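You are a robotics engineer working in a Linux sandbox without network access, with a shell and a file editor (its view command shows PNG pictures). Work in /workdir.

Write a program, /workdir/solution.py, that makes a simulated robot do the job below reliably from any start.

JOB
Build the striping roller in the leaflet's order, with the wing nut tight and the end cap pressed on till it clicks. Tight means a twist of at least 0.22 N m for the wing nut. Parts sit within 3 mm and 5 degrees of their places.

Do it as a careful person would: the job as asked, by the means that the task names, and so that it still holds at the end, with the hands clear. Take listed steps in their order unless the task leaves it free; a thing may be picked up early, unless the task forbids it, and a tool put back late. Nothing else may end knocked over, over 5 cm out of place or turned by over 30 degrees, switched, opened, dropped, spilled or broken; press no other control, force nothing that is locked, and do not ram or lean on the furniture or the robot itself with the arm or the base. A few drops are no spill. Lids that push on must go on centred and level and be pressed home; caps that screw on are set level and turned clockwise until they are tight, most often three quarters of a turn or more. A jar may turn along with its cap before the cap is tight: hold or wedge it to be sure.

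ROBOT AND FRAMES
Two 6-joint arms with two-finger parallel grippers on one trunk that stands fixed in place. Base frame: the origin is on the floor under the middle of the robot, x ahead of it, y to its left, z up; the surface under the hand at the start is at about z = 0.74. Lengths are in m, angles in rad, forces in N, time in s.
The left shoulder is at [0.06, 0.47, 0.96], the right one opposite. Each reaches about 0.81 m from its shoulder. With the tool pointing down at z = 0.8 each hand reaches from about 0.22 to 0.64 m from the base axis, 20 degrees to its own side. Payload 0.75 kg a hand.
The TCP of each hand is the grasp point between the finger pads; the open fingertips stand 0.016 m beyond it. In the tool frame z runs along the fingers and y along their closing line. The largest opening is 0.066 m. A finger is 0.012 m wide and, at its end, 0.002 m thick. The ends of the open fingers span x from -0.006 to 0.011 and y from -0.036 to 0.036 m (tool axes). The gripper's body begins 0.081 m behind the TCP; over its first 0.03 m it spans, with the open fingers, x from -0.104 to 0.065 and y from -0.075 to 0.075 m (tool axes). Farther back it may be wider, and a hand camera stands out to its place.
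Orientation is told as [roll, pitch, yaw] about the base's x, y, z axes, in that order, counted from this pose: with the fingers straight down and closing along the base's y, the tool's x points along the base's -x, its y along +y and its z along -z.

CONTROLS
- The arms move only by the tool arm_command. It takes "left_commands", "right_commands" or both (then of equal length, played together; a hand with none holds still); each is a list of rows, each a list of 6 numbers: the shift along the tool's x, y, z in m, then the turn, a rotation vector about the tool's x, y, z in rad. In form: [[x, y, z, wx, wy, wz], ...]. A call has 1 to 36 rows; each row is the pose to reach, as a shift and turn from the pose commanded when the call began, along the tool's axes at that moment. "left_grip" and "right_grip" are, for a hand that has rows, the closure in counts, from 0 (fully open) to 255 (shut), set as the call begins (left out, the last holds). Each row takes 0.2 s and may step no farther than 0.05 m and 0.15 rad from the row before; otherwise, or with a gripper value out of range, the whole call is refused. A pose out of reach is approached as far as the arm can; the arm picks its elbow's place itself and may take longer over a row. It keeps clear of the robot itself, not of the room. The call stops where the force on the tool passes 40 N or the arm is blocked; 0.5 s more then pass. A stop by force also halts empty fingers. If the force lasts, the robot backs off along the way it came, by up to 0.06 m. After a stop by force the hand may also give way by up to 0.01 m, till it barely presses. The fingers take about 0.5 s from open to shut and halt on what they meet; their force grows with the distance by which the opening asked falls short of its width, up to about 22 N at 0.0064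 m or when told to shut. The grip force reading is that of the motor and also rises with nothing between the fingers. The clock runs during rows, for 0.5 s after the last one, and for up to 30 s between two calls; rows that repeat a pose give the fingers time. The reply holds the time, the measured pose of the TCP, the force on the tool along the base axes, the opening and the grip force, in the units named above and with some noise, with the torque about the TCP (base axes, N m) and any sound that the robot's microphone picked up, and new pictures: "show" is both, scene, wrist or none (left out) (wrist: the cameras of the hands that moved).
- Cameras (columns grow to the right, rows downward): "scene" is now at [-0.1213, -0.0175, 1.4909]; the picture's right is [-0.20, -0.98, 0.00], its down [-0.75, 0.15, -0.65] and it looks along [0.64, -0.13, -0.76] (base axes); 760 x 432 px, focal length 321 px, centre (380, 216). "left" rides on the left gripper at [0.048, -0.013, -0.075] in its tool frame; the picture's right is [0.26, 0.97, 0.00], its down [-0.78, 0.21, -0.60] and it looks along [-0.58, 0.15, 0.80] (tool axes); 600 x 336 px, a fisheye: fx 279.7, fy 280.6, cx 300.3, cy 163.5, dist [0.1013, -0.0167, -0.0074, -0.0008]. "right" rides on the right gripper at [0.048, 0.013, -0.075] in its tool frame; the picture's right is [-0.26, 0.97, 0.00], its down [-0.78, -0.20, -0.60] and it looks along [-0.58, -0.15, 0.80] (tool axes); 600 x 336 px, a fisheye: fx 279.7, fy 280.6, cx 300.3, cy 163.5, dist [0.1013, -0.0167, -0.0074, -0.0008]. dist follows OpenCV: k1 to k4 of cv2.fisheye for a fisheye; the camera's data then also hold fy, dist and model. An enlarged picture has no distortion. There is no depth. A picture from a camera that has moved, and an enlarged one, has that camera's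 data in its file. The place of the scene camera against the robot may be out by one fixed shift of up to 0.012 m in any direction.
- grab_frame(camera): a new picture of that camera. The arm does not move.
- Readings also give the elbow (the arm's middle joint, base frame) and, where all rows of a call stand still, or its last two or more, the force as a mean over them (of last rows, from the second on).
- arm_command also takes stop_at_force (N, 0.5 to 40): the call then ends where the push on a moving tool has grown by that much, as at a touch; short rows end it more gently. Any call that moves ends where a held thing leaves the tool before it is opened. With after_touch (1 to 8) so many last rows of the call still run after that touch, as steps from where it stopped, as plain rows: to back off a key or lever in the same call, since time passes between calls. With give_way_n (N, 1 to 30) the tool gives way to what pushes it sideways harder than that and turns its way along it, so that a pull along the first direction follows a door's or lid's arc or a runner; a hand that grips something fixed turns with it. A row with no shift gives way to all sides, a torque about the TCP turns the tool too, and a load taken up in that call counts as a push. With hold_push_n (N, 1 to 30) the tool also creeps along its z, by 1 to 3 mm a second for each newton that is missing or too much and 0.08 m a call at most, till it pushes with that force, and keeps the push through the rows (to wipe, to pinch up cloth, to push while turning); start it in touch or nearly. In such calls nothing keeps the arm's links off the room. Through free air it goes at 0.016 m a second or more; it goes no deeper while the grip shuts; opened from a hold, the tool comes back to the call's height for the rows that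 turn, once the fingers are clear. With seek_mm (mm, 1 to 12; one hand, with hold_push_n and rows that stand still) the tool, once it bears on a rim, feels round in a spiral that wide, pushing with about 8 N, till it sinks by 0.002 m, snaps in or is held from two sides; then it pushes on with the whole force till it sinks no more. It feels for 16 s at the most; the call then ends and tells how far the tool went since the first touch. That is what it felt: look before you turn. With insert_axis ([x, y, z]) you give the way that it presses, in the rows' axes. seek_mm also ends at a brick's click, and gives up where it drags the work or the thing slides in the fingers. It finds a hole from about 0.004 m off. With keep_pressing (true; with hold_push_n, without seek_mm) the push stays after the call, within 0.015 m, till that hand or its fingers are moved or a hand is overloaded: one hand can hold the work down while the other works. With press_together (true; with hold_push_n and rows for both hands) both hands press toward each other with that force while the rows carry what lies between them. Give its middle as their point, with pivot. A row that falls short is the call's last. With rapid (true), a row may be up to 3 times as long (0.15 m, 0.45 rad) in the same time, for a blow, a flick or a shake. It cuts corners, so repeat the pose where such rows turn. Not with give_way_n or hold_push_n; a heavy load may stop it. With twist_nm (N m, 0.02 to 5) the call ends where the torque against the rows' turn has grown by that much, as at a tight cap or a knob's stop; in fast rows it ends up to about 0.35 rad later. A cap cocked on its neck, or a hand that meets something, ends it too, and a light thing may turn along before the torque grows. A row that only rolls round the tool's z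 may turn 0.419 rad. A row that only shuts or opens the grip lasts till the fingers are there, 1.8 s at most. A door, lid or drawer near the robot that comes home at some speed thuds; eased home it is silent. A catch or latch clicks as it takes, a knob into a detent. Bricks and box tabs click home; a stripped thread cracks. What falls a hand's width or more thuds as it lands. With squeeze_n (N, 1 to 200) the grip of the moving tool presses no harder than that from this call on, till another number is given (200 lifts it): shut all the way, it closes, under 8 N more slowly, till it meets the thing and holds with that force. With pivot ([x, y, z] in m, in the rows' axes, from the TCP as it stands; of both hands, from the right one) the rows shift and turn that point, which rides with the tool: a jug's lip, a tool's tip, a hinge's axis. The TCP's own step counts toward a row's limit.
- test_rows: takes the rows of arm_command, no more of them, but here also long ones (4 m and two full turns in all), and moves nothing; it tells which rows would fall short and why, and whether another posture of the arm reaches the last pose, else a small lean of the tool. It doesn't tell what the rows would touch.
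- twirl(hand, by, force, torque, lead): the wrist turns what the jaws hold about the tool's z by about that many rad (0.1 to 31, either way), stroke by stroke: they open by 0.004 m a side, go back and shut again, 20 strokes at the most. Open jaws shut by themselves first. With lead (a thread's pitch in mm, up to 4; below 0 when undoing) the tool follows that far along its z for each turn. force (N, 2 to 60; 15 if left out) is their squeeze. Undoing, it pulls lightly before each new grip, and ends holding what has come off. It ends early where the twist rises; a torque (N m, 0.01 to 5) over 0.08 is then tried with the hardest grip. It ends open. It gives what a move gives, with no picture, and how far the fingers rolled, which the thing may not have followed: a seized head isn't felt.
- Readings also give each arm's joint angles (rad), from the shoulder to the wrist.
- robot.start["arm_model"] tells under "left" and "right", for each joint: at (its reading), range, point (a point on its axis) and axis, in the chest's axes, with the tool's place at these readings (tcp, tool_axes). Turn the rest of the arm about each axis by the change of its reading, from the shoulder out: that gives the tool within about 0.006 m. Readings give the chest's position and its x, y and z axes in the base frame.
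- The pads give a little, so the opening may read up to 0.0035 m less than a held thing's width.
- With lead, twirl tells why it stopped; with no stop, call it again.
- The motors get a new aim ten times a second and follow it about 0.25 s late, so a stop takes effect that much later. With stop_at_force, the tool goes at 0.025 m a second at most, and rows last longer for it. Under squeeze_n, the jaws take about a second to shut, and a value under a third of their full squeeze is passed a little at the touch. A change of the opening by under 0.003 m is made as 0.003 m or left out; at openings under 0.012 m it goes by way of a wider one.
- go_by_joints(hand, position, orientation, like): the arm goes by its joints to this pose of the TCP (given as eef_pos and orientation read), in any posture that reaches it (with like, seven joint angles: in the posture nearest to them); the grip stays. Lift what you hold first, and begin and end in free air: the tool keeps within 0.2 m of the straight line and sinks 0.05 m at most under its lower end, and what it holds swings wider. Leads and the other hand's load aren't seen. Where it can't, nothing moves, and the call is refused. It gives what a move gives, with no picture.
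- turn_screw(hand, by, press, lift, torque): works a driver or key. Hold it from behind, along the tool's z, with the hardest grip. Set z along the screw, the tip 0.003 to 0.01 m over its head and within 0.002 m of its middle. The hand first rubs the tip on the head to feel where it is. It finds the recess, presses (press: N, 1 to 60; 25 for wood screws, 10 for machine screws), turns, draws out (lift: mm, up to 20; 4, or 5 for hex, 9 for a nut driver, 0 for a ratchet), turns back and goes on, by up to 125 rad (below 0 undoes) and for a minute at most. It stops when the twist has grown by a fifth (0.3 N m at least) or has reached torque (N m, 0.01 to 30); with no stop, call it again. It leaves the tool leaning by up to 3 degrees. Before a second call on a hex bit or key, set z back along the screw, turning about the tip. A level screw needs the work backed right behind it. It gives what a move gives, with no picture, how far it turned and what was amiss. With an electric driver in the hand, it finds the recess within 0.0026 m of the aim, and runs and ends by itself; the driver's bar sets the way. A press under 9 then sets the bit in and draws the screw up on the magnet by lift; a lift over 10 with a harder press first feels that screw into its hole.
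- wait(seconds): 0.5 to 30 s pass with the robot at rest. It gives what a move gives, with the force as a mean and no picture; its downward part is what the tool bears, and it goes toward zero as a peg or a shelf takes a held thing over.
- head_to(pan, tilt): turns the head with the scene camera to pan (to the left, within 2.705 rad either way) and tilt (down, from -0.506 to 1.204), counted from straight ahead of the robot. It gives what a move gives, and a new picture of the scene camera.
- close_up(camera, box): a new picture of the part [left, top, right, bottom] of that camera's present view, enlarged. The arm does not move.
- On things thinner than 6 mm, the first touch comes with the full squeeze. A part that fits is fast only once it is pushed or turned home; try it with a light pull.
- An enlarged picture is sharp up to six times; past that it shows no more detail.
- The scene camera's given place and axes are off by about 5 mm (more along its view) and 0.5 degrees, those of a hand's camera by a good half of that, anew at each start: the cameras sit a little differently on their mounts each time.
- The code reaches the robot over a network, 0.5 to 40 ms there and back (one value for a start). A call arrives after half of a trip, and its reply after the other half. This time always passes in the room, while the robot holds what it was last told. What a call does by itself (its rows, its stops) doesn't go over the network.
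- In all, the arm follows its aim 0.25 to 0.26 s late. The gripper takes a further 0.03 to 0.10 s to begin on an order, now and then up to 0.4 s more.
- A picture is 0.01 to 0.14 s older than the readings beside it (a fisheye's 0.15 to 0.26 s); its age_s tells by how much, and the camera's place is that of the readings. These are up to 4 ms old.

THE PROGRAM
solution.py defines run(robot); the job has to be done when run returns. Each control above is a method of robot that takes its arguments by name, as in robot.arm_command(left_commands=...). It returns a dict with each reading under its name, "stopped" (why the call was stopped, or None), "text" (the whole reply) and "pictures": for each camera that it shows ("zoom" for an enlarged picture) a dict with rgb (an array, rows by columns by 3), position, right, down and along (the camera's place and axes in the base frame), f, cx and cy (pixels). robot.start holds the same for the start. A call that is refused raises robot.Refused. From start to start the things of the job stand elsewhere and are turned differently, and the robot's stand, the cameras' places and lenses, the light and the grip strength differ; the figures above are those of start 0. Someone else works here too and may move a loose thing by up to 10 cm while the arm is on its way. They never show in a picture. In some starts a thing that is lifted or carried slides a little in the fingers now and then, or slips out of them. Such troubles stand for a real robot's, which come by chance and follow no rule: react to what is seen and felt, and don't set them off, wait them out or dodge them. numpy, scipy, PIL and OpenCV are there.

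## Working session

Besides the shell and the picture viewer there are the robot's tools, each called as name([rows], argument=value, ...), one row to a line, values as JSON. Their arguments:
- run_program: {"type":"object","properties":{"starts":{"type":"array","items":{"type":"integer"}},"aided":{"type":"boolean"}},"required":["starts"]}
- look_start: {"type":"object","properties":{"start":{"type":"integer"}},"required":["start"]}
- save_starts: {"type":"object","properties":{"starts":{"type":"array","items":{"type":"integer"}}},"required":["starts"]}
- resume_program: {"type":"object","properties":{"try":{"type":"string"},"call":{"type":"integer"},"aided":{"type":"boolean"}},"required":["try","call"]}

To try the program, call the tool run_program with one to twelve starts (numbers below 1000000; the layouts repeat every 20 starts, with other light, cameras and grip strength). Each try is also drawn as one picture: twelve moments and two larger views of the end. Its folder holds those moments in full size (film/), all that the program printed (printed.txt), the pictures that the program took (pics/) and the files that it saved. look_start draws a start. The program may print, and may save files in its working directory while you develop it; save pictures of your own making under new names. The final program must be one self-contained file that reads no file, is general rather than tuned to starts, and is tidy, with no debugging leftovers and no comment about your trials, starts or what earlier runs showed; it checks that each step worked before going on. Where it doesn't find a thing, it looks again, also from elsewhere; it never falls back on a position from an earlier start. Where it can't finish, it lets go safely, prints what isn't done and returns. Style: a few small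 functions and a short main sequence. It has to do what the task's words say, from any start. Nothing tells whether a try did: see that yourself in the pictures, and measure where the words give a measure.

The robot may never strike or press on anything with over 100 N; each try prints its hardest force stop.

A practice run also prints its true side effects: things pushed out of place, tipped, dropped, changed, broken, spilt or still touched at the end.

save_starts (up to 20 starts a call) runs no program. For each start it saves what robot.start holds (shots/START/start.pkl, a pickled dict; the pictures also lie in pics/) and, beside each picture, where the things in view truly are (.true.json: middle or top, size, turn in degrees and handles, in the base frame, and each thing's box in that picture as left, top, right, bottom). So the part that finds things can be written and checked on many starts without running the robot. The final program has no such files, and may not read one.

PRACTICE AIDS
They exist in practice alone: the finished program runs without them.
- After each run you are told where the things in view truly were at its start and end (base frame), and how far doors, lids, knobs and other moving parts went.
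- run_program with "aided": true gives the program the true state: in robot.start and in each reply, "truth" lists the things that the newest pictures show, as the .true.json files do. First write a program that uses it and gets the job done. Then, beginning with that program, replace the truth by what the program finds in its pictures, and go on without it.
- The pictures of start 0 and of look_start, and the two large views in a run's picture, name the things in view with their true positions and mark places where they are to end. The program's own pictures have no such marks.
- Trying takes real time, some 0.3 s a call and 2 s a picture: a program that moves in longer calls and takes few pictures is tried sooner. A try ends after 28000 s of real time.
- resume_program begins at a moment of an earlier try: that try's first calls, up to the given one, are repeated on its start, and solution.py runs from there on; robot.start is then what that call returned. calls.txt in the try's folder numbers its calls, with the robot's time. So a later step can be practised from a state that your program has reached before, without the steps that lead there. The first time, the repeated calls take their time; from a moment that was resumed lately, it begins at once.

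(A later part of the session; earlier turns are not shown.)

```bash
cd /workdir; cat src/e_hand.py src/f_fetch.py
```

```text
# ----------------------------------------------------------------------------------------- hands

class Hand(Arm):
    """An arm with its camera. All places are as this arm's own readings and pictures give them."""

    def __init__(self, robot, side):
        super().__init__(robot, side)
        self.camera = robot.start["pictures"][side]
        self.mount = (self.camera["position"] - self.at) @ self.axes
        self.lens = np.array([self.camera[key] for key in ("right", "down", "along")]) @ self.axes
        self.corner = np.array([0.005, 0, 0.016])  # the middle between the fingers' lower corners, in tool axes
        self.home = self.shoulder + [0.36, -0.03 * np.sign(self.shoulder[1]), 0.04]
        self.axle = None  # the fit of the axle's tip
        self.load = None  # the fit of the held part, in tool axes
        self.post = None  # from where it watches the axle
        self.source = None  # where the held part was taken: place, tilt and roll

    @property
    def tip(self):
        return self.at + self.axes @ self.corner

    @property
    def held(self):
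        return Fit(self.load.score, self.at + self.axes @ self.load.at, self.axes @ self.load.axes)

    @property
    def threaded(self):
        """Whether the held part is on the axle."""
        x, y, z = (self.held.at - self.axle.at) @ self.axle.axes
        return self.clicked or z < -0.003 and np.hypot(x, y) < min(0.005, -0.6 * z)

    def hold(self, fit):
        self.load = Fit(fit.score, (fit.at - self.at) @ self.axes, self.axes.T @ fit.axes)

    def travel(self, at, tilt=TILT, roll=0, height=CARRY_Z):
        """Goes up to this height, over and down to this place."""
        attitude = (TILT, 0) if self.load is None else (self.tilt, self.roll)
        if self.at[2] < height - 0.015:
            self.line(np.r_[self.at[:2], height], *attitude, step=0.04)
        if at[2] < height:
            self.line(np.r_[at[:2], height], *attitude, step=0.045)
        self.line(at, tilt, roll, step=0.04)

    def park(self):
        if np.linalg.norm(self.goal - self.home) > 0.001:
            self.travel(self.home)

    def view(self, at, half):
        """An enlarged picture that shows at least half around this place."""
        x, y, z = sight = self.lens @ ((at - self.at) @ self.axes - self.mount)
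        camera, size = self.camera, np.array(self.camera["rgb"].shape[1::-1])
        angle = np.arctan2(np.hypot(x, y), z)
        angle *= np.polyval(np.r_[camera["dist"][::-1], 1], angle ** 2)
        middle = np.array([camera["cx"], camera["cy"]]) + camera["f"] * angle * unit(np.array([x, y]))
        reach = np.clip(camera["f"] * half / np.linalg.norm(sight), 50, size[1] / 2)
        middle = np.clip(middle, reach, size - reach)
        box = np.r_[middle - reach, middle + reach].tolist()
        return View(self.robot.close_up(camera=self.side, box=box)["pictures"]["zoom"])

    def find(self, name, guess, *searches, **options):
        """Looks for a part near this fit, in one search after the other; each has a reach and a lean in rad."""
        part, fits = PARTS[name], []
        for within, lean in searches:
            view = self.view(guess.at + 0.005 * UP, 1.3 * span_of(name) + within + 0.004)
            spins = (0,) if name != "wing nut" else range(-84, 85, 12) if lean > 0.06 else (-12, 0, 12)
            fit = view.locate(part.shape, guess.at, guess.axes, within, leans={-lean, 0, lean}, spins=spins, **options)
            fits.append(fit if within < 0.015 or view.coloured_as(part, fit) else fit._replace(score=0))
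            if fits[-1].score > 0.6:
                break
        return max(fits, key=score_of)

    def find_fingers(self):
        """Measures where the open fingers end, against the camera; tells whether they were seen."""
        view = self.view(self.tip, 0.05)
        steps = np.arange(-0.009, 0.0091, 0.001)
        places = self.tip + np.stack(np.meshgrid(steps, steps, steps), axis=-1).reshape(-1, 3) @ self.axes.T
        fit = view.best(FINGERS, places, [self.axes], stiffness=0.3)
        if fit.score > 0.55:
            self.corner = (fit.at - self.at) @ self.axes
        return fit.score > 0.55

    def in_fingers(self, points):
        """Whether points, in the held part's axes, lie in one of the fingers."""
        x, y, z = np.moveaxis(self.load.at + points @ self.load.axes.T - self.corner, -1, 0)
        y = np.abs(y) - self.width / 2
        return (z < 0.0025) & (x < 0.002 - 0.09 * z) & (x > 0.38 * z - 0.012) & (y > -0.001) & (y < 0.005 - 0.65 * z)

    def attitude(self, direction, wanted):
        """The tilt and roll that turn a direction, which rides with the tool, to the wanted one."""
        spin, out = np.degrees(np.cross(direction, wanted)), self.outward(self.at)
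        return self.tilt - spin @ np.cross(UP, out), self.roll + spin @ out / np.sin(np.radians(self.tilt))

    def bring(self, point, target, attitude=None):
        """Brings a point that rides with the tool to the target."""
        tilt, roll = attitude or (self.tilt, self.roll)
        self.line(target - aim(self.azimuth(target), tilt, roll) @ ((point - self.at) @ self.axes), tilt, roll)

    def grips(self, name):
        return -0.004 < self.width - 2 * PARTS[name].radius < 0.002


def first_look(hand, thing, tilt):
    """Hovers over a thing that the scene camera has named, and finds it with the hand's camera."""
    hand.travel(thing.at + 0.075 * UP - 0.085 * np.sin(np.radians(tilt)) * hand.outward(thing.at), tilt)
    fit = hand.find(thing.name, Fit(0, thing.at, np.eye(3)), (0.028, 0.07), (0.042, 0.07))
    if fit.score < 0.55 or fit.axes[2, 2] < 0.96:
        raise Hitch(f"the {thing.name} was not found")
    return fit


def pick(hand, thing, tilt):
    """Takes a part, low on its sides; returns how far it lay from where the scene camera had it."""
    fit = first_look(hand, thing, tilt)
    shift, lean = np.clip(fit.at - thing.at, -0.022, 0.022), np.radians(tilt)
    if tilt == STEEP and thing.name == "wing nut":
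        hand.line(hand.at, tilt, wrap(hand.azimuth(fit.at) - heading(fit.axes[:, 0])), grip=110)
    lift = max(0.003 if tilt == STEEP else 0.0015, thing.height / 2 - 0.005, 0.004 * (thing.name == "end cap"))

    def grasp():
        return fit.at + lift * fit.axes[:, 2] + 0.005 * np.cos(2 * lean) * hand.axes[:, 0]

    for gap, *searches in ((0.035, (0.015, 0), (0.035, 0.05)), (0.014, (0.008, 0), (0.015, 0.05)), (0, (0.008, 0))):
        for _ in range(3):
            level = hand.attitude(hand.axes @ [-np.sin(lean), 0, -np.cos(lean)], fit.axes[:, 2])
            hand.bring(hand.tip, grasp() + gap * fit.axes[:, 2], level if gap and tilt != STEEP else None)
            before, closer = fit, hand.find(thing.name, fit, *searches)
            if closer.score > 0.55:
                fit = closer
            elif closer.score < (0.42 if gap else 0.3):
                raise Hitch(f"the {thing.name} is no longer seen where it was")
            if np.linalg.norm(fit.at - before.at) < 0.012:
                break
    for _ in range(2):
        if np.abs(grasp() - hand.tip).max() > 0.0012:
            hand.nudge(0.7 * (grasp() - hand.tip))
    hand.grip(SHUT)
    hand.hold(fit._replace(at=fit.at + (hand.tip - fit.at) @ hand.axes[:, 1] * hand.axes[:, 1]))
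    hand.source, hand.clicked = (hand.at, hand.tilt, hand.roll), False
    if not hand.grips(thing.name):
        raise Hitch(f"the grip on the {thing.name} is wrong")
    hand.line(hand.at + 0.05 * UP)
    check_load(hand, thing.name)
    return shift


def check_load(hand, name):
    """Looks how the part lies in the fingers."""
    fit = hand.find(name, hand.held, (0.004, 0.05), (0.012, 0.2))
    if fit.score < 0.5 or not hand.grips(name):
        raise Hitch(f"the {name} has slipped")
    hand.hold(fit)


def put(hand, at, tilt, roll, height=CARRY_Z):
    """Lowers the held part until the board bears it, near this place of the TCP, and lets go."""
    hand.travel(at + 0.02 * UP, tilt, roll, height)
    for _ in range(12):
        hand.nudge(-0.004 * UP)
        if hand.at[2] - hand.goal[2] > 0.004:
            break
    hand.line(hand.at)
    hand.grip(OPEN)
    hand.load = None
    hand.line(hand.at + 0.07 * UP)


def back_off(hand):
    """Rises and draws back from wherever the hand is, and knows its commanded pose again."""
    back = -hand.outward(hand.at)
    with suppress(Stop):
        hand.send([(hand.sent[0] + rise * UP + (rise - 0.015) * back, hand.sent[1]) for rise in (0.015, 0.03, 0.045)])
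    at = hand.at + 0.03 * (back + UP)
    hand.jump_to(np.r_[at[:2], np.clip(at[2], BOARD_Z + 0.1, CARRY_Z + 0.02)], hand.tilt)


def recover(hand):
    """Gets clear after a hitch. What is held goes back, unless it lies on the board or is on the axle."""
    if hand.load is None or hand.width < 0.002 or hand.at[2] < hand.source[0][2] + 0.006 or hand.threaded:
        hand.load = None
        hand.grip(OPEN)
    if np.linalg.norm(hand.at - hand.home) > 0.02:
        back_off(hand)
    if hand.load is not None:
        put(hand, *hand.source)
    hand.park()


# -------------------------------------------------------------------------------- fetching parts

class Bench:
    """The two hands and what is known of the work."""

    def __init__(self, robot):
        self.robot, self.head = robot, None
        self.left, self.right = self.hands = Hand(robot, "left"), Hand(robot, "right")
        self.frame = []  # its pieces, as the scene camera has them
        self.spots = []  # places that surely lie on the board
        self.todo = list(LEAFLET)
        self.misses = []  # the things, hands and tilts with which taking a part has failed
        self.tips = []  # heights of the axle's tip, as the right hand has measured them
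        self.bare = AXLE_LENGTH  # how much of the axle is still free

    def views(self):
        """Pictures of the board with the hands out of the way, from one head pose after the other."""
        for hand in self.hands:
            hand.park()
        height, width = self.robot.start["pictures"]["scene"]["rgb"].shape[:2]
        for pose in HEAD_POSES:
            if pose != self.head:
                self.robot.head_to(pan=pose[0], tilt=pose[1])
                self.head = pose
            box = [0.25 * width, 0.25 * height, 0.75 * width, 0.75 * height]
            yield View(self.robot.close_up(camera="scene", box=box)["pictures"]["zoom"])


def room(hand, at, obstacles, tilt=TILT):
    """How far the fingers and the gripper stay from the obstacles when they grip here."""
    at, out = at[:2], hand.outward(at)[:2]
    jaw, gaps = 0.036 * np.array([-out[1], out[0]]), []
    for thing in obstacles:
        gaps.append(distance_to(thing.at[:2], at - jaw, at + jaw) - thing.radius - 0.008)
        if tilt != STEEP and thing.height > 0.02:
            body = at - max(0, 0.115 - thing.height) * out, at - (0.09 + thing.height) * out
            gaps.append(distance_to(thing.at[:2], *body) - thing.radius - min(0.078, 0.03 + 0.6 * thing.height))
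        elif thing.height > 0.08:
            gaps.append(np.linalg.norm(thing.at[:2] - at) - thing.radius - 0.1)
    return min(gaps)


def free_spot(bench, obstacles, steep=None):
    """A clear place on the board at which both hands can grip; the hand given as steep can do so upright, too."""
    def merit(at):
        clear = min(np.linalg.norm(at - thing.at) - thing.radius - 0.025 for thing in obstacles)
        beyond = max(hand.distance(at) - (0.56 if hand is steep else 0.645) for hand in bench.hands)
        gaps = [room(hand, at, obstacles) for hand in bench.hands] + [room(steep, at, obstacles, STEEP) if steep else 1]
        return min(0.03, clear, *gaps) - 2 * max(0, beyond) - 0.02 * abs(bench.right.distance(at) - 0.58)

    return max(bench.spots, key=merit)


def find_axle(hand, guess, stands):
    """Closes in on the axle's tip over these stands, each given as how far short of it and over it."""
    fit, within, leans = Fit(0, guess, np.eye(3)), 0.045, np.arange(-0.15, 0.16, 0.03)
    for short, over in stands:
        for aside in (0, 0.01, -0.01, 0.02):
            hand.post = fit.at - short * hand.outward(guess) + (over + aside) * UP
            hand.travel(hand.post, height=0)
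            view = hand.view(fit.at - 0.02 * UP, within + 0.025)
            found, sure = view.locate_axle(fit.at, fit.axes, within, leans, 0.06)
            if found.score > (0.55 if sure else 0.7 if aside == 0.02 else 1):
                break
        else:
            raise Hitch("the axle was not found")
        fit, within, leans = found, 0.02, (-0.03, 0, 0.03)
    hand.axle = fit


def prepare(bench):
    """Finds the frame and the board; then each hand finds its own fingers and the axle."""
    for hand in bench.hands:
        hand.jump_to(hand.home)
    for view in bench.views():
        bench.frame = find_frame(view)
        things = [thing for thing in find_parts(view, bench.frame, LEAFLET) if thing.score > 0.66]
        if bench.frame and len(things) > 5:
            break
    else:
        raise Hitch("the frame and the parts were not found")
    hull = cv2.convexHull(np.float32([thing.at[:2] for thing in things + bench.frame[:1]]))
    bench.spots = [np.r_[at, BOARD_Z] for at in PLAN[::6, ::6].reshape(-1, 2)
                   if cv2.pointPolygonTest(hull, tuple(at), False) >= 0]
    spot = free_spot(bench, things + bench.frame)
    for hand, stands in zip(bench.hands, ([(0.15, 0.02), (0.15, 0.04)], [(0.14, 0.02), (0.07, 0.02), (0.02, 0.02)])):
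        for reach in (0.52, 0.49, 0.55, 0.46):
            hand.travel(spot + (reach - hand.distance(spot)) * hand.outward(spot) + 0.125 * UP, tilt=0)
            if hand.find_fingers():
                break
        else:
            raise Hitch(f"the {hand.side} camera did not find its fingers")
        hand.line(np.r_[hand.at[:2], CARRY_Z], TILT)
        find_axle(hand, bench.frame[0].at + AXLE_HEIGHT * UP, stands)
        hand.park()


def choose(bench, name, ready):
    """The part of this name that is best to take, the hand and tilt for it, and what else stands on the board."""
    options = []
    for view in bench.views():
        things = find_parts(view, bench.frame, bench.todo)
        for thing in (thing for thing in things if thing.name == name):
            others = [other for other in things if other.score > 0.5 and not overlap(thing, other)] + bench.frame
            misses = [way for miss, way in bench.misses if overlap(thing, miss)]
            doubt = 8 * max(0, 0.72 - thing.score) + 2 * len(misses)
            for hand, tilt in product(bench.hands, REACH):
                reach, tight = hand.distance(thing.at), room(hand, thing.at, others, tilt) < 0
                detour = (hand is bench.left) + 1.5 * (tilt == STEEP) if ready else 1.5 * (tilt == TILT)
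                effort = detour + reach / 2 + 1.5 * (reach > 0.69) + 1.5 * tight + 2 * misses.count((hand, tilt))
                if reach < REACH[tilt]:
                    options.append((doubt + effort, doubt, thing, hand, tilt, others))
        if any(option[1] < 1 for option in options):
            break
    if not options:
        raise Hitch(f"no {name} was seen within reach")
    return min(options, key=lambda option: option[0])[2:]


def pass_on(bench, hand, thing, others, shift):
    """Sets the held part down where both hands reach it; from a steep grip, with any wings along the right arm."""
    nut, roll = thing.name == "wing nut", hand.roll
    spot = free_spot(bench, others, hand if nut or hand.tilt == STEEP else None)
    if nut and hand.tilt == STEEP:
        wings = heading(hand.held.axes[:, 0]) + hand.azimuth(spot) - hand.azimuth(hand.at)
        roll = wrap(roll + wings - bench.right.azimuth(spot) - 8)
    low = all(room(hand, at, bench.frame, hand.tilt) > 0.01 for at in np.linspace(thing.at, spot, 12))
    at = spot + shift - aim(hand.azimuth(spot), hand.tilt, roll) @ hand.load.at
    put(hand, at, hand.tilt, roll, at[2] + 0.05 if low else CARRY_Z)


def fetch(bench, name):
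    """Gets a part of this name into the right hand; the wing nut is first laid so that its hub can be gripped."""
    ready = name != "wing nut"
    for _ in range(4):
        thing, hand, tilt, others = choose(bench, name, ready)
        bench.misses.append((thing, (hand, tilt)))
        shift = pick(hand, thing, tilt)
        bench.misses.clear()
        if ready and hand is bench.right and tilt == TILT:
            return
        pass_on(bench, hand, thing, others, shift)
        ready = ready or tilt == STEEP
    raise Hitch(f"the {name} did not get into the right hand's reach")
```

```bash
cd /workdir; cat src/g_mount.py src/h_nut.py src/i_run.py
```

```text
# -------------------------------------------------------------------------------- work at the axle

def watch(left, tilt=TILT, shown=0):
    """A view from the left hand's post that takes in the axle's top and this much more of it."""
    left.travel(left.post, tilt, height=0)
    return left.view(left.axle.at - shown / 2 * UP, 0.042 + 0.35 * shown)


def axle_in(view, axle, length, within):
    """The axle's tip within this of an earlier fit, and as far away; length is how much of it shows."""
    fit = view.locate(rod(length), axle.at, axle.axes, within, 0.002, stiffness=max(STIFF, 0.003 / length))
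    at = view.eye + unit(fit.at - view.eye) * np.linalg.norm(axle.at - view.eye)
    return fit._replace(at=at) if fit.score > 0.55 else axle


def seen_by_right(right, name, bare):
    """The held part and, sideways, what shows of the axle under it; also gives that side."""
    def in_part(points):
        x, y, z = np.moveaxis((axle.at + points @ axle.axes.T - held.at) @ held.axes, -1, 0)
        return (np.hypot(x, y) < part.radius + 0.001) & (z > -0.001) & (z < part.height + 0.001)

    part, axle = PARTS[name], right.axle
    view = right.view(right.held.at - 0.005 * UP, max(1.3 * span_of(name) + 0.008, 0.03))
    held = view.locate(part.shape, right.held.at, right.held.axes, 0.002)
    if held.score < 0.5 or not right.grips(name):
        check_load(right, name)
        held = right.held
    right.hold(held)
    shape = view.uncovered(rod(bare, with_tip=False), axle.at, axle.axes, in_part)
    if len(shape.points) >= 8:
        fit = view.locate(shape, axle.at, axle.axes, 0.005, 0.001, stiffness=STIFF if bare > 0.04 else 0.15)
        axle = fit if fit.score > 0.35 else axle
    side = unit(np.cross(axle.axes[:, 2], right.axle.at - view.eye))
    return held, axle._replace(at=right.axle.at + (axle.at - right.axle.at) @ side * side), side


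def gauge(bench, name, backdrop):
    """By both hands' cameras: the way across to the axle, the gap over its tip, and the lean of the held part."""
    left, right = bench.hands
    held, axle, side = seen_by_right(right, name, bench.bare)
    up, way = axle.axes[:, 2], axle.at - held.at
    to_left = turn(np.cross(up, left.axle.axes[:, 2]))
    view = left.view(left.axle.at, 0.042)
    axle2 = view.follow(backdrop, left.axle) if -way @ up > 0.002 else left.axle
    at, axes = axle2.at - to_left @ way, to_left @ held.axes
    shape = view.uncovered(PARTS[name].shape, at, axes, right.in_fingers)
    held2 = view.without(backdrop).locate(shape, at, axes, 0.006 if bench.tips else 0.012, 0.003, (-0.04, 0, 0.04))
    if held2.score < 0.3:
        raise Hitch(f"the {name} cannot be made out over the axle")
    side2 = unit(np.cross(axle2.axes[:, 2], axle2.at - view.eye))
    rise2, way2 = unit(np.cross(side2, axle2.at - view.eye)), axle2.at - held2.at
    way = np.linalg.solve([side, side2 @ to_left, rise2 @ to_left], [way @ side, way2 @ side2, way2 @ rise2])
    bench.tips.append((held.at + way)[2])
    stray = bench.tips[-1] - np.median(bench.tips[-5:])
    way -= (stray - np.clip(stray, -0.0015, 0.0015)) * up
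    right.axle = axle._replace(at=held.at + way)
    leans = [(up - held.axes[:, 2]) @ side, (axle2.axes - held2.axes)[:, 2] @ side2, 0]
    return way - way @ up * up, -way @ up, np.linalg.solve([side, side2 @ to_left, up], leans)


def thread(bench, name):
    """Lines the held part up over the axle and lowers it, again and again until it is seen to be on."""
    hand = bench.right
    hand.travel(hand.axle.at + 0.05 * UP, hand.tilt, hand.roll)
    check_load(hand, name)
    backdrop = watch(bench.left)
    bench.left.axle = axle_in(backdrop, bench.left.axle, min(bench.bare, 0.04), 0.007)
    hand.bring(hand.held.at, hand.axle.at + 0.014 * UP, hand.attitude(hand.held.axes[:, 2], hand.axle.axes[:, 2]))
    for _ in range(18):
        across, gap, lean = gauge(bench, name, backdrop)
        up = hand.axle.axes[:, 2]
        if hand.threaded:
            return
        if gap > 0.007 and np.linalg.norm(lean) > 0.025:
            hand.bring(hand.held.at, hand.held.at + across + (0.009 - gap) * up, hand.attitude(up, unit(up + lean)))
        else:
            hand.settle(hand.at + across + (0.0042 - gap) * up)
            if 0.0015 < gap < 0.008 and np.linalg.norm(across) < 0.003:
                hand.nudge(-0.012 * up, step=0.003, planar=True)
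    raise Hitch(f"the {name} did not go onto the axle")


def start_nut(hand):
    """Swings the held nut round before it meets the thread; so it gets tight where the fingers can push its wings."""
    up, path = hand.axle.axes[:, 2], []
    swing = wrap(WINGS_AT_START + hand.azimuth(hand.held.at) - heading(hand.held.axes[:, 0]))
    hand.nudge(((hand.axle.at - hand.held.at) @ up - 0.0135) * up, step=0.004)
    with suppress(Hitch):
        for spin in turn(np.radians(np.linspace(0, np.clip(swing, -36, 36), 10))[:, None] * up):
            at = hand.held.at + spin @ (hand.at - hand.held.at)
            path.append(hand.linkage.inverse(at, spin @ hand.axes, (path or [hand.q])[-1], upright=False))
    hand.play(path)
    hand.grip(OPEN)
    hand.play(path[::-2] + path[:1])


def press(hand, way, most):
    """Pushes down the axle, harder and harder up to most (in N), until it clicks or the hand has sunk this way."""
    up, start = hand.axle.axes[:, 2], hand.at
    for force in np.arange(5, most + 1, 2.5):
        if not hand.clicked and (start - hand.at) @ up < way:
            hand.push(-force * up)
    hand.push(0 * up)


def let_go(hand, name):
    """Slides the held part farther down the axle and lets it go."""
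    up = hand.axle.axes[:, 2]
    if name == "wing nut":
        start_nut(hand)
    else:
        if name == "end cap":
            press(hand, 0.012 - (hand.axle.at - hand.held.at) @ up, 25)
        else:
            hand.nudge(-0.01 * up, step=0.004)
        hand.grip(OPEN)
    hand.load = None
    hand.line(hand.at - 0.04 * hand.outward(hand.at) + 0.06 * UP)


def grip_again(hand, name, depth):
    """Grips a part that hangs on the axle with its foot this far under the tip."""
    hand.travel(hand.axle.at + 0.05 * UP)
    hand.bring(hand.tip, hand.axle.at + (PARTS[name].height / 2 - 0.004 - depth) * hand.axle.axes[:, 2])
    hand.grip(SHUT)
    hand.hold(hand.axle._replace(at=hand.axle.at - depth * hand.axle.axes[:, 2]))


def depth_on_axle(bench, name):
    """How far under the tip a part of this name is seen, over those that were there before; None if it is not."""
    part, left, best, found = PARTS[name], bench.left, 0.47, None
    spins = np.radians(range(0, 180, 10) if name == "wing nut" else [0])
    for tilt, shown in (TILT, min(bench.bare, 0.055)), (20, bench.bare), (30, bench.bare):
        view = watch(left, tilt, shown)
        axle = left.axle if tilt == TILT else axle_in(view, left.axle, max(bench.bare - part.height, 0.01), 0.018)
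        up = axle.axes[:, 2]
        side = unit(np.cross(up, axle.at - view.eye))
        places = np.array([axle.at - depth * up + aside * side for aside in np.arange(-0.005, 0.0051, 0.001)
                           for depth in np.arange(0, 0.012 if name == "end cap" else 1.15 * shown + 0.004, 0.001)])
        for fit in view.search(part.shape, places, axle.axes @ turn(spins[:, None] * UP)):
            score, at, _ = view.refine(part.shape, fit, STIFF)
            if score > best and (axle.at - at) @ up < bench.bare + 0.011:
                best, found = score, (axle.at - at) @ up
        if best > 0.6:
            break
    return found


def mount(bench, name):
    """Puts one part on the axle, with new tries after a hitch, until it is seen to have slid down."""
    trouble, depth = f"the {name} is not seen in its place", None
    enough = 0 if name in ("wing nut", "end cap") else min(0.05, 0.85 * bench.bare)
    for _ in range(8):
        under_way = depth is not None
        try:
            if under_way:
                grip_again(bench.right, name, depth)
            else:
                fetch(bench, name)
                under_way = True
                thread(bench, name)
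            let_go(bench.right, name)
        except Hitch as hitch:
            trouble = hitch.args[0]
            for hand in bench.hands:
                recover(hand)
        depth = depth_on_axle(bench, name) if under_way else None
        if depth is not None and depth > enough:
            bench.bare -= PARTS[name].height
            return
    raise Hitch(trouble)


def press_cap(hand):
    """If the cap has not clicked yet, presses on its top with the shut fingers."""
    up = hand.axle.axes[:, 2]
    for _ in range(3):
        if hand.clicked:
            return
        hand.travel(hand.axle.at + 0.05 * UP)
        hand.bring(hand.tip, hand.axle.at + 0.02 * up)
        cap = hand.find("end cap", hand.axle._replace(at=hand.axle.at - 0.0075 * up), (0.006, 0), stiffness=STIFF)
        if cap.score < 0.5:
            raise Hitch("the end cap is not seen on the axle")
        hand.grip(SHUT)
        hand.settle(hand.at + cap.at + 0.023 * up - hand.tip)
        hand.nudge(-0.011 * up, step=0.003, planar=True)
        press(hand, 0.005, 32)
        hand.line(hand.at + 0.03 * UP, planar=True)
        hand.grip(OPEN)
    if not hand.clicked:
        raise Hitch("the end cap did not click")


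# ---------------------------------------------------------------------------------- the wing nut
# The hand cannot stand over the axle, so it turns the nut in strokes, swinging round it while it
# leans. Yaw and wings are angles from the arm's own direction, and a stroke lowers both.

LEAN, SWING = 50, 38  # the hand's tilt, and how far the arm can then yaw either way
WINGS_AT_START = 40  # and again when the nut meets the disc
GRIPS = (0, 15, 40), (90, 5, 12)  # on hub and wing tips: the yaw against the wings, its play ahead and behind
TWIST, TIGHT = 0.38, 0.27  # N m aimed at and accepted: the job's 0.22 and a margin for the reading


def axes_at(hand, at):
    up = hand.axle.axes[:, 2]
    side = unit(np.cross(up, hand.outward(at)))
    return np.c_[np.cross(side, up), side, up]


def stance(hand, at, yaw, q):
    """Joint angles that set the fingertips on both sides of this point of the axle."""
    axes = axes_at(hand, at) @ aim(yaw, LEAN)
    return hand.linkage.inverse(at - axes @ hand.corner, axes, q, upright=False)


def sweep(hand, track, start, end, **options):
    """Swings from yaw to yaw, with the fingertips at the places that track gives for each."""
    path = [hand.q]
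    for yaw in np.linspace(start, end, int(abs(end - start) / 8) + 2)[1:]:
        path.append(stance(hand, track(yaw), yaw, path[-1]))
    hand.play(path[1:], **options)


def see_nut(hand, at, within):
    """The place of the nut's foot, the angle of its wings, and its gap to the end disc."""
    axes, shape, disc = axes_at(hand, at), PARTS["wing nut"].shape, PARTS["end disc"]
    turns = [axes @ turn(np.radians(spin) * UP) for spin in range(0, 180, 5)]
    for least, within, layers in ((0.56, within, 3), (0.48, within + 0.004, 7)):
        view = hand.view(at + 0.004 * UP, 0.03 + within)
        places = view.lattice(at, within, within, layers)
        fits = sorted((view.search(shape, places, turns[i:i + 6], keep=1)[0] for i in range(0, 36, 6)), key=score_of)
        nut = max((view.refine(shape, fit, [STIFF, STIFF, FREE]) for fit in fits[-layers:]), key=score_of)
        if nut.score > least:
            up = nut.axes[:, 2]
            under = view.best(disc.shape, nut.at - np.arange(0.006, 0.02, 0.0005)[:, None] * up, [nut.axes], STIFF)
            return nut.at, wrap(heading(nut.axes[:, 0] @ axes)), (nut.at - under.at) @ up - disc.height
    raise Hitch("the wing nut is not seen on the axle")


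def yaw_to_grip(wings):
    """The yaw that starts the longest stroke."""
    return max(min(SWING, wrap(wings + angle) + ahead) for angle, ahead, behind in GRIPS
               if wrap(wings + angle) - behind < SWING)


def can_grip(wings, yaw):
    return any(-behind - 1 < wrap(yaw - wings - angle) < ahead + 6 for angle, ahead, behind in GRIPS)


def learn_track(hand):
    """Where the nut's foot seems to be at each yaw, as the factors of a parabola."""
    up = hand.axle.axes[:, 2]
    hand.travel(hand.axle.at + 0.045 * UP, LEAN)
    hand.bring(hand.tip, hand.axle.at + 0.005 * up)
    middle = see_nut(hand, hand.axle.at - 0.022 * up, 0.01)[0]
    yaws, places = [0, -SWING, SWING], []
    for start, end in zip([0] + yaws, yaws):
        sweep(hand, lambda yaw: middle + 0.016 * up, start, end)
        places.append(see_nut(hand, middle, 0.012)[0])
    return np.polyfit(yaws, places, 2)


def stroke(hand, track, yaw, seated):
    """Grips and swings; gives the yaw and twist reached. On the disc it goes in steps and rests to feel the twist."""
    twist = 0
    for end in np.linspace(-10, -SWING, 5) if seated else [-SWING]:
        if end < yaw and twist < TWIST:
            sweep(hand, track, yaw, end, grip=SHUT, pause=4 * (hand.width > 0.06))
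            yaw = end
            if seated:
                hand.call("wait", seconds=1.5)
                twist = hand.torque @ hand.axle.axes[:, 2]
    return yaw, twist


def turn_nut(hand):
    """Turns the nut stroke by stroke until it stands on the disc and bears the twist."""
    up, curve, lift = hand.axle.axes[:, 2], learn_track(hand), 0.006

    def foot(yaw):
        return np.array([yaw ** 2, yaw, 1]) @ curve

    def track(yaw):
        return foot(yaw) + lift * up

    yaw, goal, leeway = SWING, SWING, 0.003
    for _ in range(80):
        sweep(hand, track, yaw, goal, grip=OPEN, pause=4 * (hand.width < 0.06))
        at, wings, gap = see_nut(hand, foot(goal), 0.004)
        curve[2] += (at - foot(goal)) * [0.3, 0.3, 1]
        low = 0.004 - (hand.tip - at) @ up
        yaw, goal, lift = goal, yaw_to_grip(wings), np.clip(lift + 0.5 * low, 0.002, 0.01)
        if not can_grip(wings, yaw) or abs(low) > leeway:
            leeway += 0.0007
            continue
        end, twist = stroke(hand, track, yaw, gap < 0.0005)
        if twist > TIGHT:
            print(f"The wing nut bears {twist:.2f} N m.")
            return
        yaw, goal, leeway = end, yaw_to_grip(wrap(wings + end - yaw)), 0.003
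    raise Hitch("the wing nut did not get tight")


def tighten(bench):
    bench.left.park()
    for tries_left in range(4, -1, -1):
        try:
            return turn_nut(bench.right)
        except Hitch:
            if not tries_left:
                raise
        finally:
            recover(bench.right)


# --------------------------------------------------------------------------------------- the job

def run(robot):
    bench = Bench(robot)
    steps = bench.todo
    try:
        prepare(bench)
        while steps:
            mount(bench, steps[0])
            if steps[0] == "wing nut":
                tighten(bench)
            if steps[0] == "end cap":
                press_cap(bench.right)
            steps.pop(0)
        print("The roller is built.")
    except Hitch as hitch:
        print(f"Not done: {', '.join(steps)}; {hitch.args[0]}.")
    for hand in bench.hands:
        try:
            recover(hand) if steps else hand.park()
        except Hitch:
            print(f"The {hand.side} hand could not be cleared.")
```

```bash
cd /workdir; ls runs/041_start33; cat dev/trace.py; cat /tmp/calls.py; cat /tmp/v2.py; wc runs/041_start33/log.txt
```

```text
calls.txt
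film
film.png
fits.pkl
log.pkl
log.txt
pics
points.pkl
printed.txt
solution.py


# ======================= development overlay (not part of the final program)
import pickle, functools, time, builtins, traceback
np.set_printoptions(precision=4, suppress=True, linewidth=200)
LIMIT = [2600]
OUT = open('log.txt', 'w'); FITS = []; RB = []
def say(*a): builtins.print(*a, file=OUT, flush=True)
NM = {'narrow ring': 'narrow foam ring', 'wide ring': 'wide foam ring'}
class Log:
    def __init__(s, robot):
        s.r = robot; s.start = robot.start; s.Refused = robot.Refused; s.log = []; s.last = dict(robot.start)
    def __getattr__(s, n):
        def f(**k):
            if s.last['clock'] > LIMIT[0]: raise TimeoutError('overlay limit')
            r = getattr(s.r, n)(**k)
            q = {a: b for a, b in r.items() if a != 'pictures'}
            q['pictures'] = {c: {a: b for a, b in p.items() if a != 'rgb'} for c, p in r.get('pictures', {}).items()}
            s.log.append((n, k, q, None)); s.last.update(r)
            if n in ('arm_command', 'go_by_joints'):
                t = [l for l in r['text'].split('\n') if not l.startswith(('left_', 'right_', 'chest', 'head', 'clock')) and 'joints allow' not in l]
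                if t or r['stopped']: say('   >>', len(s.log), r['stopped'], t, r['right_contact_force'], r['right_wrist_torque'])
            return r
        return f
def tr(name, near=None):
    T = [t for t in RB[0].last.get('truth', []) if t['name'] == NM.get(name, name)]
    if not T: return ''
    t = min(T, key=lambda t: np.linalg.norm(np.array(t['centre']) - (near if near is not None else [0.605, -0.039, 0.95]))); return t['centre'], t['tilt'], t['yaw']
def mm(v): return np.round(np.array(v) * 1000, 1).tolist()
def stamp(): return '#%d t%.0f' % (len(RB[0].log), RB[0].last['clock'])
def traced(name, show, owner=None):
    f = getattr(owner, name) if owner else globals()[name]
    def g(*a, **k):
        n = len(FITS)
        try: r = f(*a, **k)
        except Hitch as h:
            say(' ', stamp(), name, 'HITCH', h.args[0], 'fits', n, [round(float(x[2][0]), 2) for x in FITS[n:]][-6:]); raise
        say(' ', stamp(), name, 'f%d' % n, [round(float(x[2][0]), 2) for x in FITS[n:]][:8] if name not in ('pick', 'mount', 'thread') else '', *show(r, *a, **k)); return r
    setattr(owner, name, g) if owner else globals().__setitem__(name, g)
_init, _best = View.__init__, View.best
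def init(s, p): _init(s, p); s.n = len(RB[0].log)
def best(s, shape, *a, **k):
    f = _best(s, shape, *a, **k); FITS.append((s.n, shape.edges((s.eye - f.at) @ f.axes)[0], tuple(f))); return f
View.__init__, View.best = init, best
_refine = View.refine
def refine(s, shape, first, stiffness):
    f = _refine(s, shape, first, stiffness)
    if np.ndim(stiffness): FITS.append((s.n, shape.edges((s.eye - f.at) @ f.axes)[0], tuple(f)))
    return f
View.refine = refine
def B(h): o = h.outward(h.at); return np.array([o, np.cross(UP, o), UP])
traced('find_fingers', lambda r, h: (h.side, mm(h.corner)), Hand)
traced('find_axle', lambda r, h, g, s: (h.side, mm(B(h) @ (h.axle.at - g)), B(h) @ h.axle.axes[:, 2]))
traced('choose', lambda r, b, n, f: (n, r[1].side, r[0].at[:2], round(r[0].score, 2), 'room', mm(room(r[1], r[0].at, r[3], r[2])), 'tilt', r[2], len(r[3]) - len(b.frame)))
traced('free_spot', lambda r, b, o, *a: (r[:2], [mm(room(h, r, o)) for h in b.hands]))
traced('first_look', lambda r, h, t, tilt: (mm(r.at - t.at), r.axes[:, 2]))
traced('check_load', lambda r, h, n: (h.width, mm(B(h) @ (h.tip - h.held.at)), tr(n, h.at)))
traced('pick', lambda r, h, t, *a: ([round(float(x[2][0]), 2) for x in FITS[-7:]],))
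traced('put', lambda r, h, at, *a: (mm(h.at - at - 0.07 * UP),))
traced('axle_in', lambda r, v, a, *b: (mm(r.at - a.at),))
traced('gauge', lambda r, b, n, bd: ('e', mm(B(b.right)[:2] @ r[0]), 'gap', mm(r[1]), 'lean', np.round(np.degrees(B(b.right)[:2] @ r[2]), 1).tolist(), tr(n)))
traced('depth_on_axle', lambda r, b, n: (r and mm(r), mm(b.bare), tr(n)))
traced('start_nut', lambda r, h: (RB[0].last['right_contact_force'],))
traced('grip_again', lambda r, h, n, d: (h.width, RB[0].last['right_contact_force']))
traced('see_nut', lambda r, h, at, w: (mm(B(h) @ (r[0] - at)), 'tip', mm(B(h) @ (h.tip - r[0])), 'wings %.0f' % r[1], 'gap', mm(r[2]), tr('wing nut')))
traced('sweep', lambda r, h, t, a, b, *c, **k: ('%.0f -> %.0f' % (a, b), h.width, RB[0].last['right_contact_force'], RB[0].last['right_wrist_torque']))
traced('push', lambda r, h, f: (np.round(f), h.at, RB[0].last['right_contact_force']), Arm)
traced('stroke', lambda r, h, t, y, s: (s, r))
traced('press', lambda r, h, w, m: (mm(w), m, h.clicked, tr('end cap')))
traced('recover', lambda r, h: (h.side,))
BENCH = []
def state(b):
    return {h.side: {k: v for k, v in h.__dict__.items() if k not in ('robot', 'camera', 'linkage')} for h in b.hands}, {k: v for k, v in b.__dict__.items() if k not in ('robot', 'left', 'right', 'hands')}
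def plain(x):
    if isinstance(x, Fit): return ('Fit', *x)
    if isinstance(x, Thing): return ('Thing', *x)
    if isinstance(x, dict): return {k: plain(v) for k, v in x.items()}
    if isinstance(x, (list, tuple)): return type(x)(plain(v) for v in x)
    return x
POINTS = {}
def checkpoint(label, b):
    POINTS[len(RB[0].log)] = label, pickle.dumps(plain(state(b))); say('POINT', label, stamp())
_mount, _tighten = mount, tighten
def mount(b, name): checkpoint(name, b); _mount(b, name)
def tighten(b): checkpoint('tighten', b); _tighten(b)
_run = run
def run(robot):
    rb = Log(robot); RB.append(rb)
    try: globals().get('main', _run)(rb)
    except Exception: say(traceback.format_exc()); builtins.print(traceback.format_exc()[-600:])
    finally:
        st = {a: b for a, b in rb.start.items() if a != 'pictures'}
        st['cameras'] = {c: {a: (b.shape if a == 'rgb' else b) for a, b in p.items()} for c, p in rb.start['pictures'].items()}
        pickle.dump((st, rb.log), open('log.pkl', 'wb')); pickle.dump(FITS, open('fits.pkl', 'wb')); pickle.dump(POINTS, open('points.pkl', 'wb'))
import pickle,sys,numpy as np
np.set_printoptions(precision=1,suppress=True,linewidth=200)
st,log=pickle.load(open('runs/'+sys.argv[1]+'/log.pkl','rb'))
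side=sys.argv[4] if len(sys.argv)>4 else 'right'; name=sys.argv[5] if len(sys.argv)>5 else 'wing nut'
for i in range(int(sys.argv[2])-1,int(sys.argv[3])):
    n,k,r,_=log[i]
    if n=='close_up': 
        T=[t for t in r.get('truth',[]) if t['name']==name]
        print(i+1,n,k['camera'],[(t['centre'],t['yaw'],t['tilt']) for t in T]); continue
    print(i+1,n,{a:(len(b) if 'commands' in a else b) for a,b in k.items() if a not in('like','position','orientation')},r['clock'],r['stopped'] or '')
    print('    ',1000*np.array(r[side+'_eef_pos']),np.degrees(r[side+'_orientation']),r[side+'_gripper_width'],r[side+'_gripper_force'],r[side+'_contact_force'],r[side+'_wrist_torque'], np.degrees(r[side+'_joint angles']))
import sys; sys.path.insert(0,'/workdir/dev')
from fv import *
T=[]
for spec in sys.argv[3:]:
    run,sel=spec.split('='); run='runs/'+run
    F=pickle.load(open(run+'/fits.pkl','rb'))
    T+=[tile(picture(run,F[i][0]),F[i][2][1]+F[i][1]@F[i][2][2].T,f'{run.split("t")[-1]}: {i} {F[i][2][0]:.2f}',int(sys.argv[1]),float(sys.argv[2])) for i in eval('np.r_[%s]'%sel)]
sheet(T,min(len(T),1400//int(sys.argv[1])))
  244  3157 18823 runs/041_start33/log.txt
```

```bash
cd /workdir; grep -n -i "hitch\|POINT\|stop\|thud\|recover" runs/041_start33/log.txt | grep -v "stops so far" | cut -c1-220 | head -80; cat runs/041_start33/printed.txt | tail -30
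```

```text
7:POINT end disc #25 t44
20:POINT narrow ring #75 t95
39:POINT short spacer #168 t204
46:  #186 t229 put HITCH a move fell short fits 57 []
48:  #203 t255 recover f57 [] left
49:  #204 t256 recover f57 [] right
71:POINT narrow ring #289 t347
88:   >> 363 None ['heard: thud'] [-1.0, -0.4, 2.3] [0.02, -0.03, 0.0]
91:POINT long spacer #368 t442
102:   >> 416 None ['heard: thud'] [1.0, 2.3, 1.8] [-0.07, 0.19, -0.02]
105:POINT wide ring #421 t503
117:POINT long spacer #465 t554
130:POINT narrow ring #525 t625
149:POINT short spacer #611 t731
167:POINT narrow ring #694 t829
185:POINT end disc #767 t922
203:  #864 t1035 check_load HITCH the end disc has slipped fits 274 [0.26, 0.34]
204:  #864 t1035 gauge HITCH the end disc has slipped fits 273 [0.28, 0.26, 0.34]
205:  #868 t1042 recover f276 [] left
207:  #882 t1063 recover f276 [] right
221:   >> 927 None ['heard: thud'] [-4.0, -3.2, 1.8] [0.16, -0.13, -0.03]
225:  #943 t1129 choose HITCH no end disc was seen within reach fits 299 []
226:  #944 t1130 recover f299 [] left
227:  #945 t1132 recover f299 [] right
228:  #953 t1137 choose HITCH no end disc was seen within reach fits 299 []
229:  #954 t1139 recover f299 [] left
230:  #955 t1140 recover f299 [] right
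231:  #963 t1146 choose HITCH no end disc was seen within reach fits 299 []
232:  #964 t1147 recover f299 [] left
233:  #965 t1149 recover f299 [] right
234:  #973 t1154 choose HITCH no end disc was seen within reach fits 299 []
235:  #974 t1156 recover f299 [] left
236:  #975 t1157 recover f299 [] right
237:  #983 t1163 choose HITCH no end disc was seen within reach fits 299 []
238:  #984 t1164 recover f299 [] left
239:  #985 t1166 recover f299 [] right
240:  #993 t1172 choose HITCH no end disc was seen within reach fits 299 []
241:  #994 t1173 recover f299 [] left
242:  #995 t1174 recover f299 [] right
243:  #996 t1176 recover f299 [] left
244:  #997 t1177 recover f299 [] right
Not done: end disc, wing nut, end cap; no end disc was seen within reach.
```

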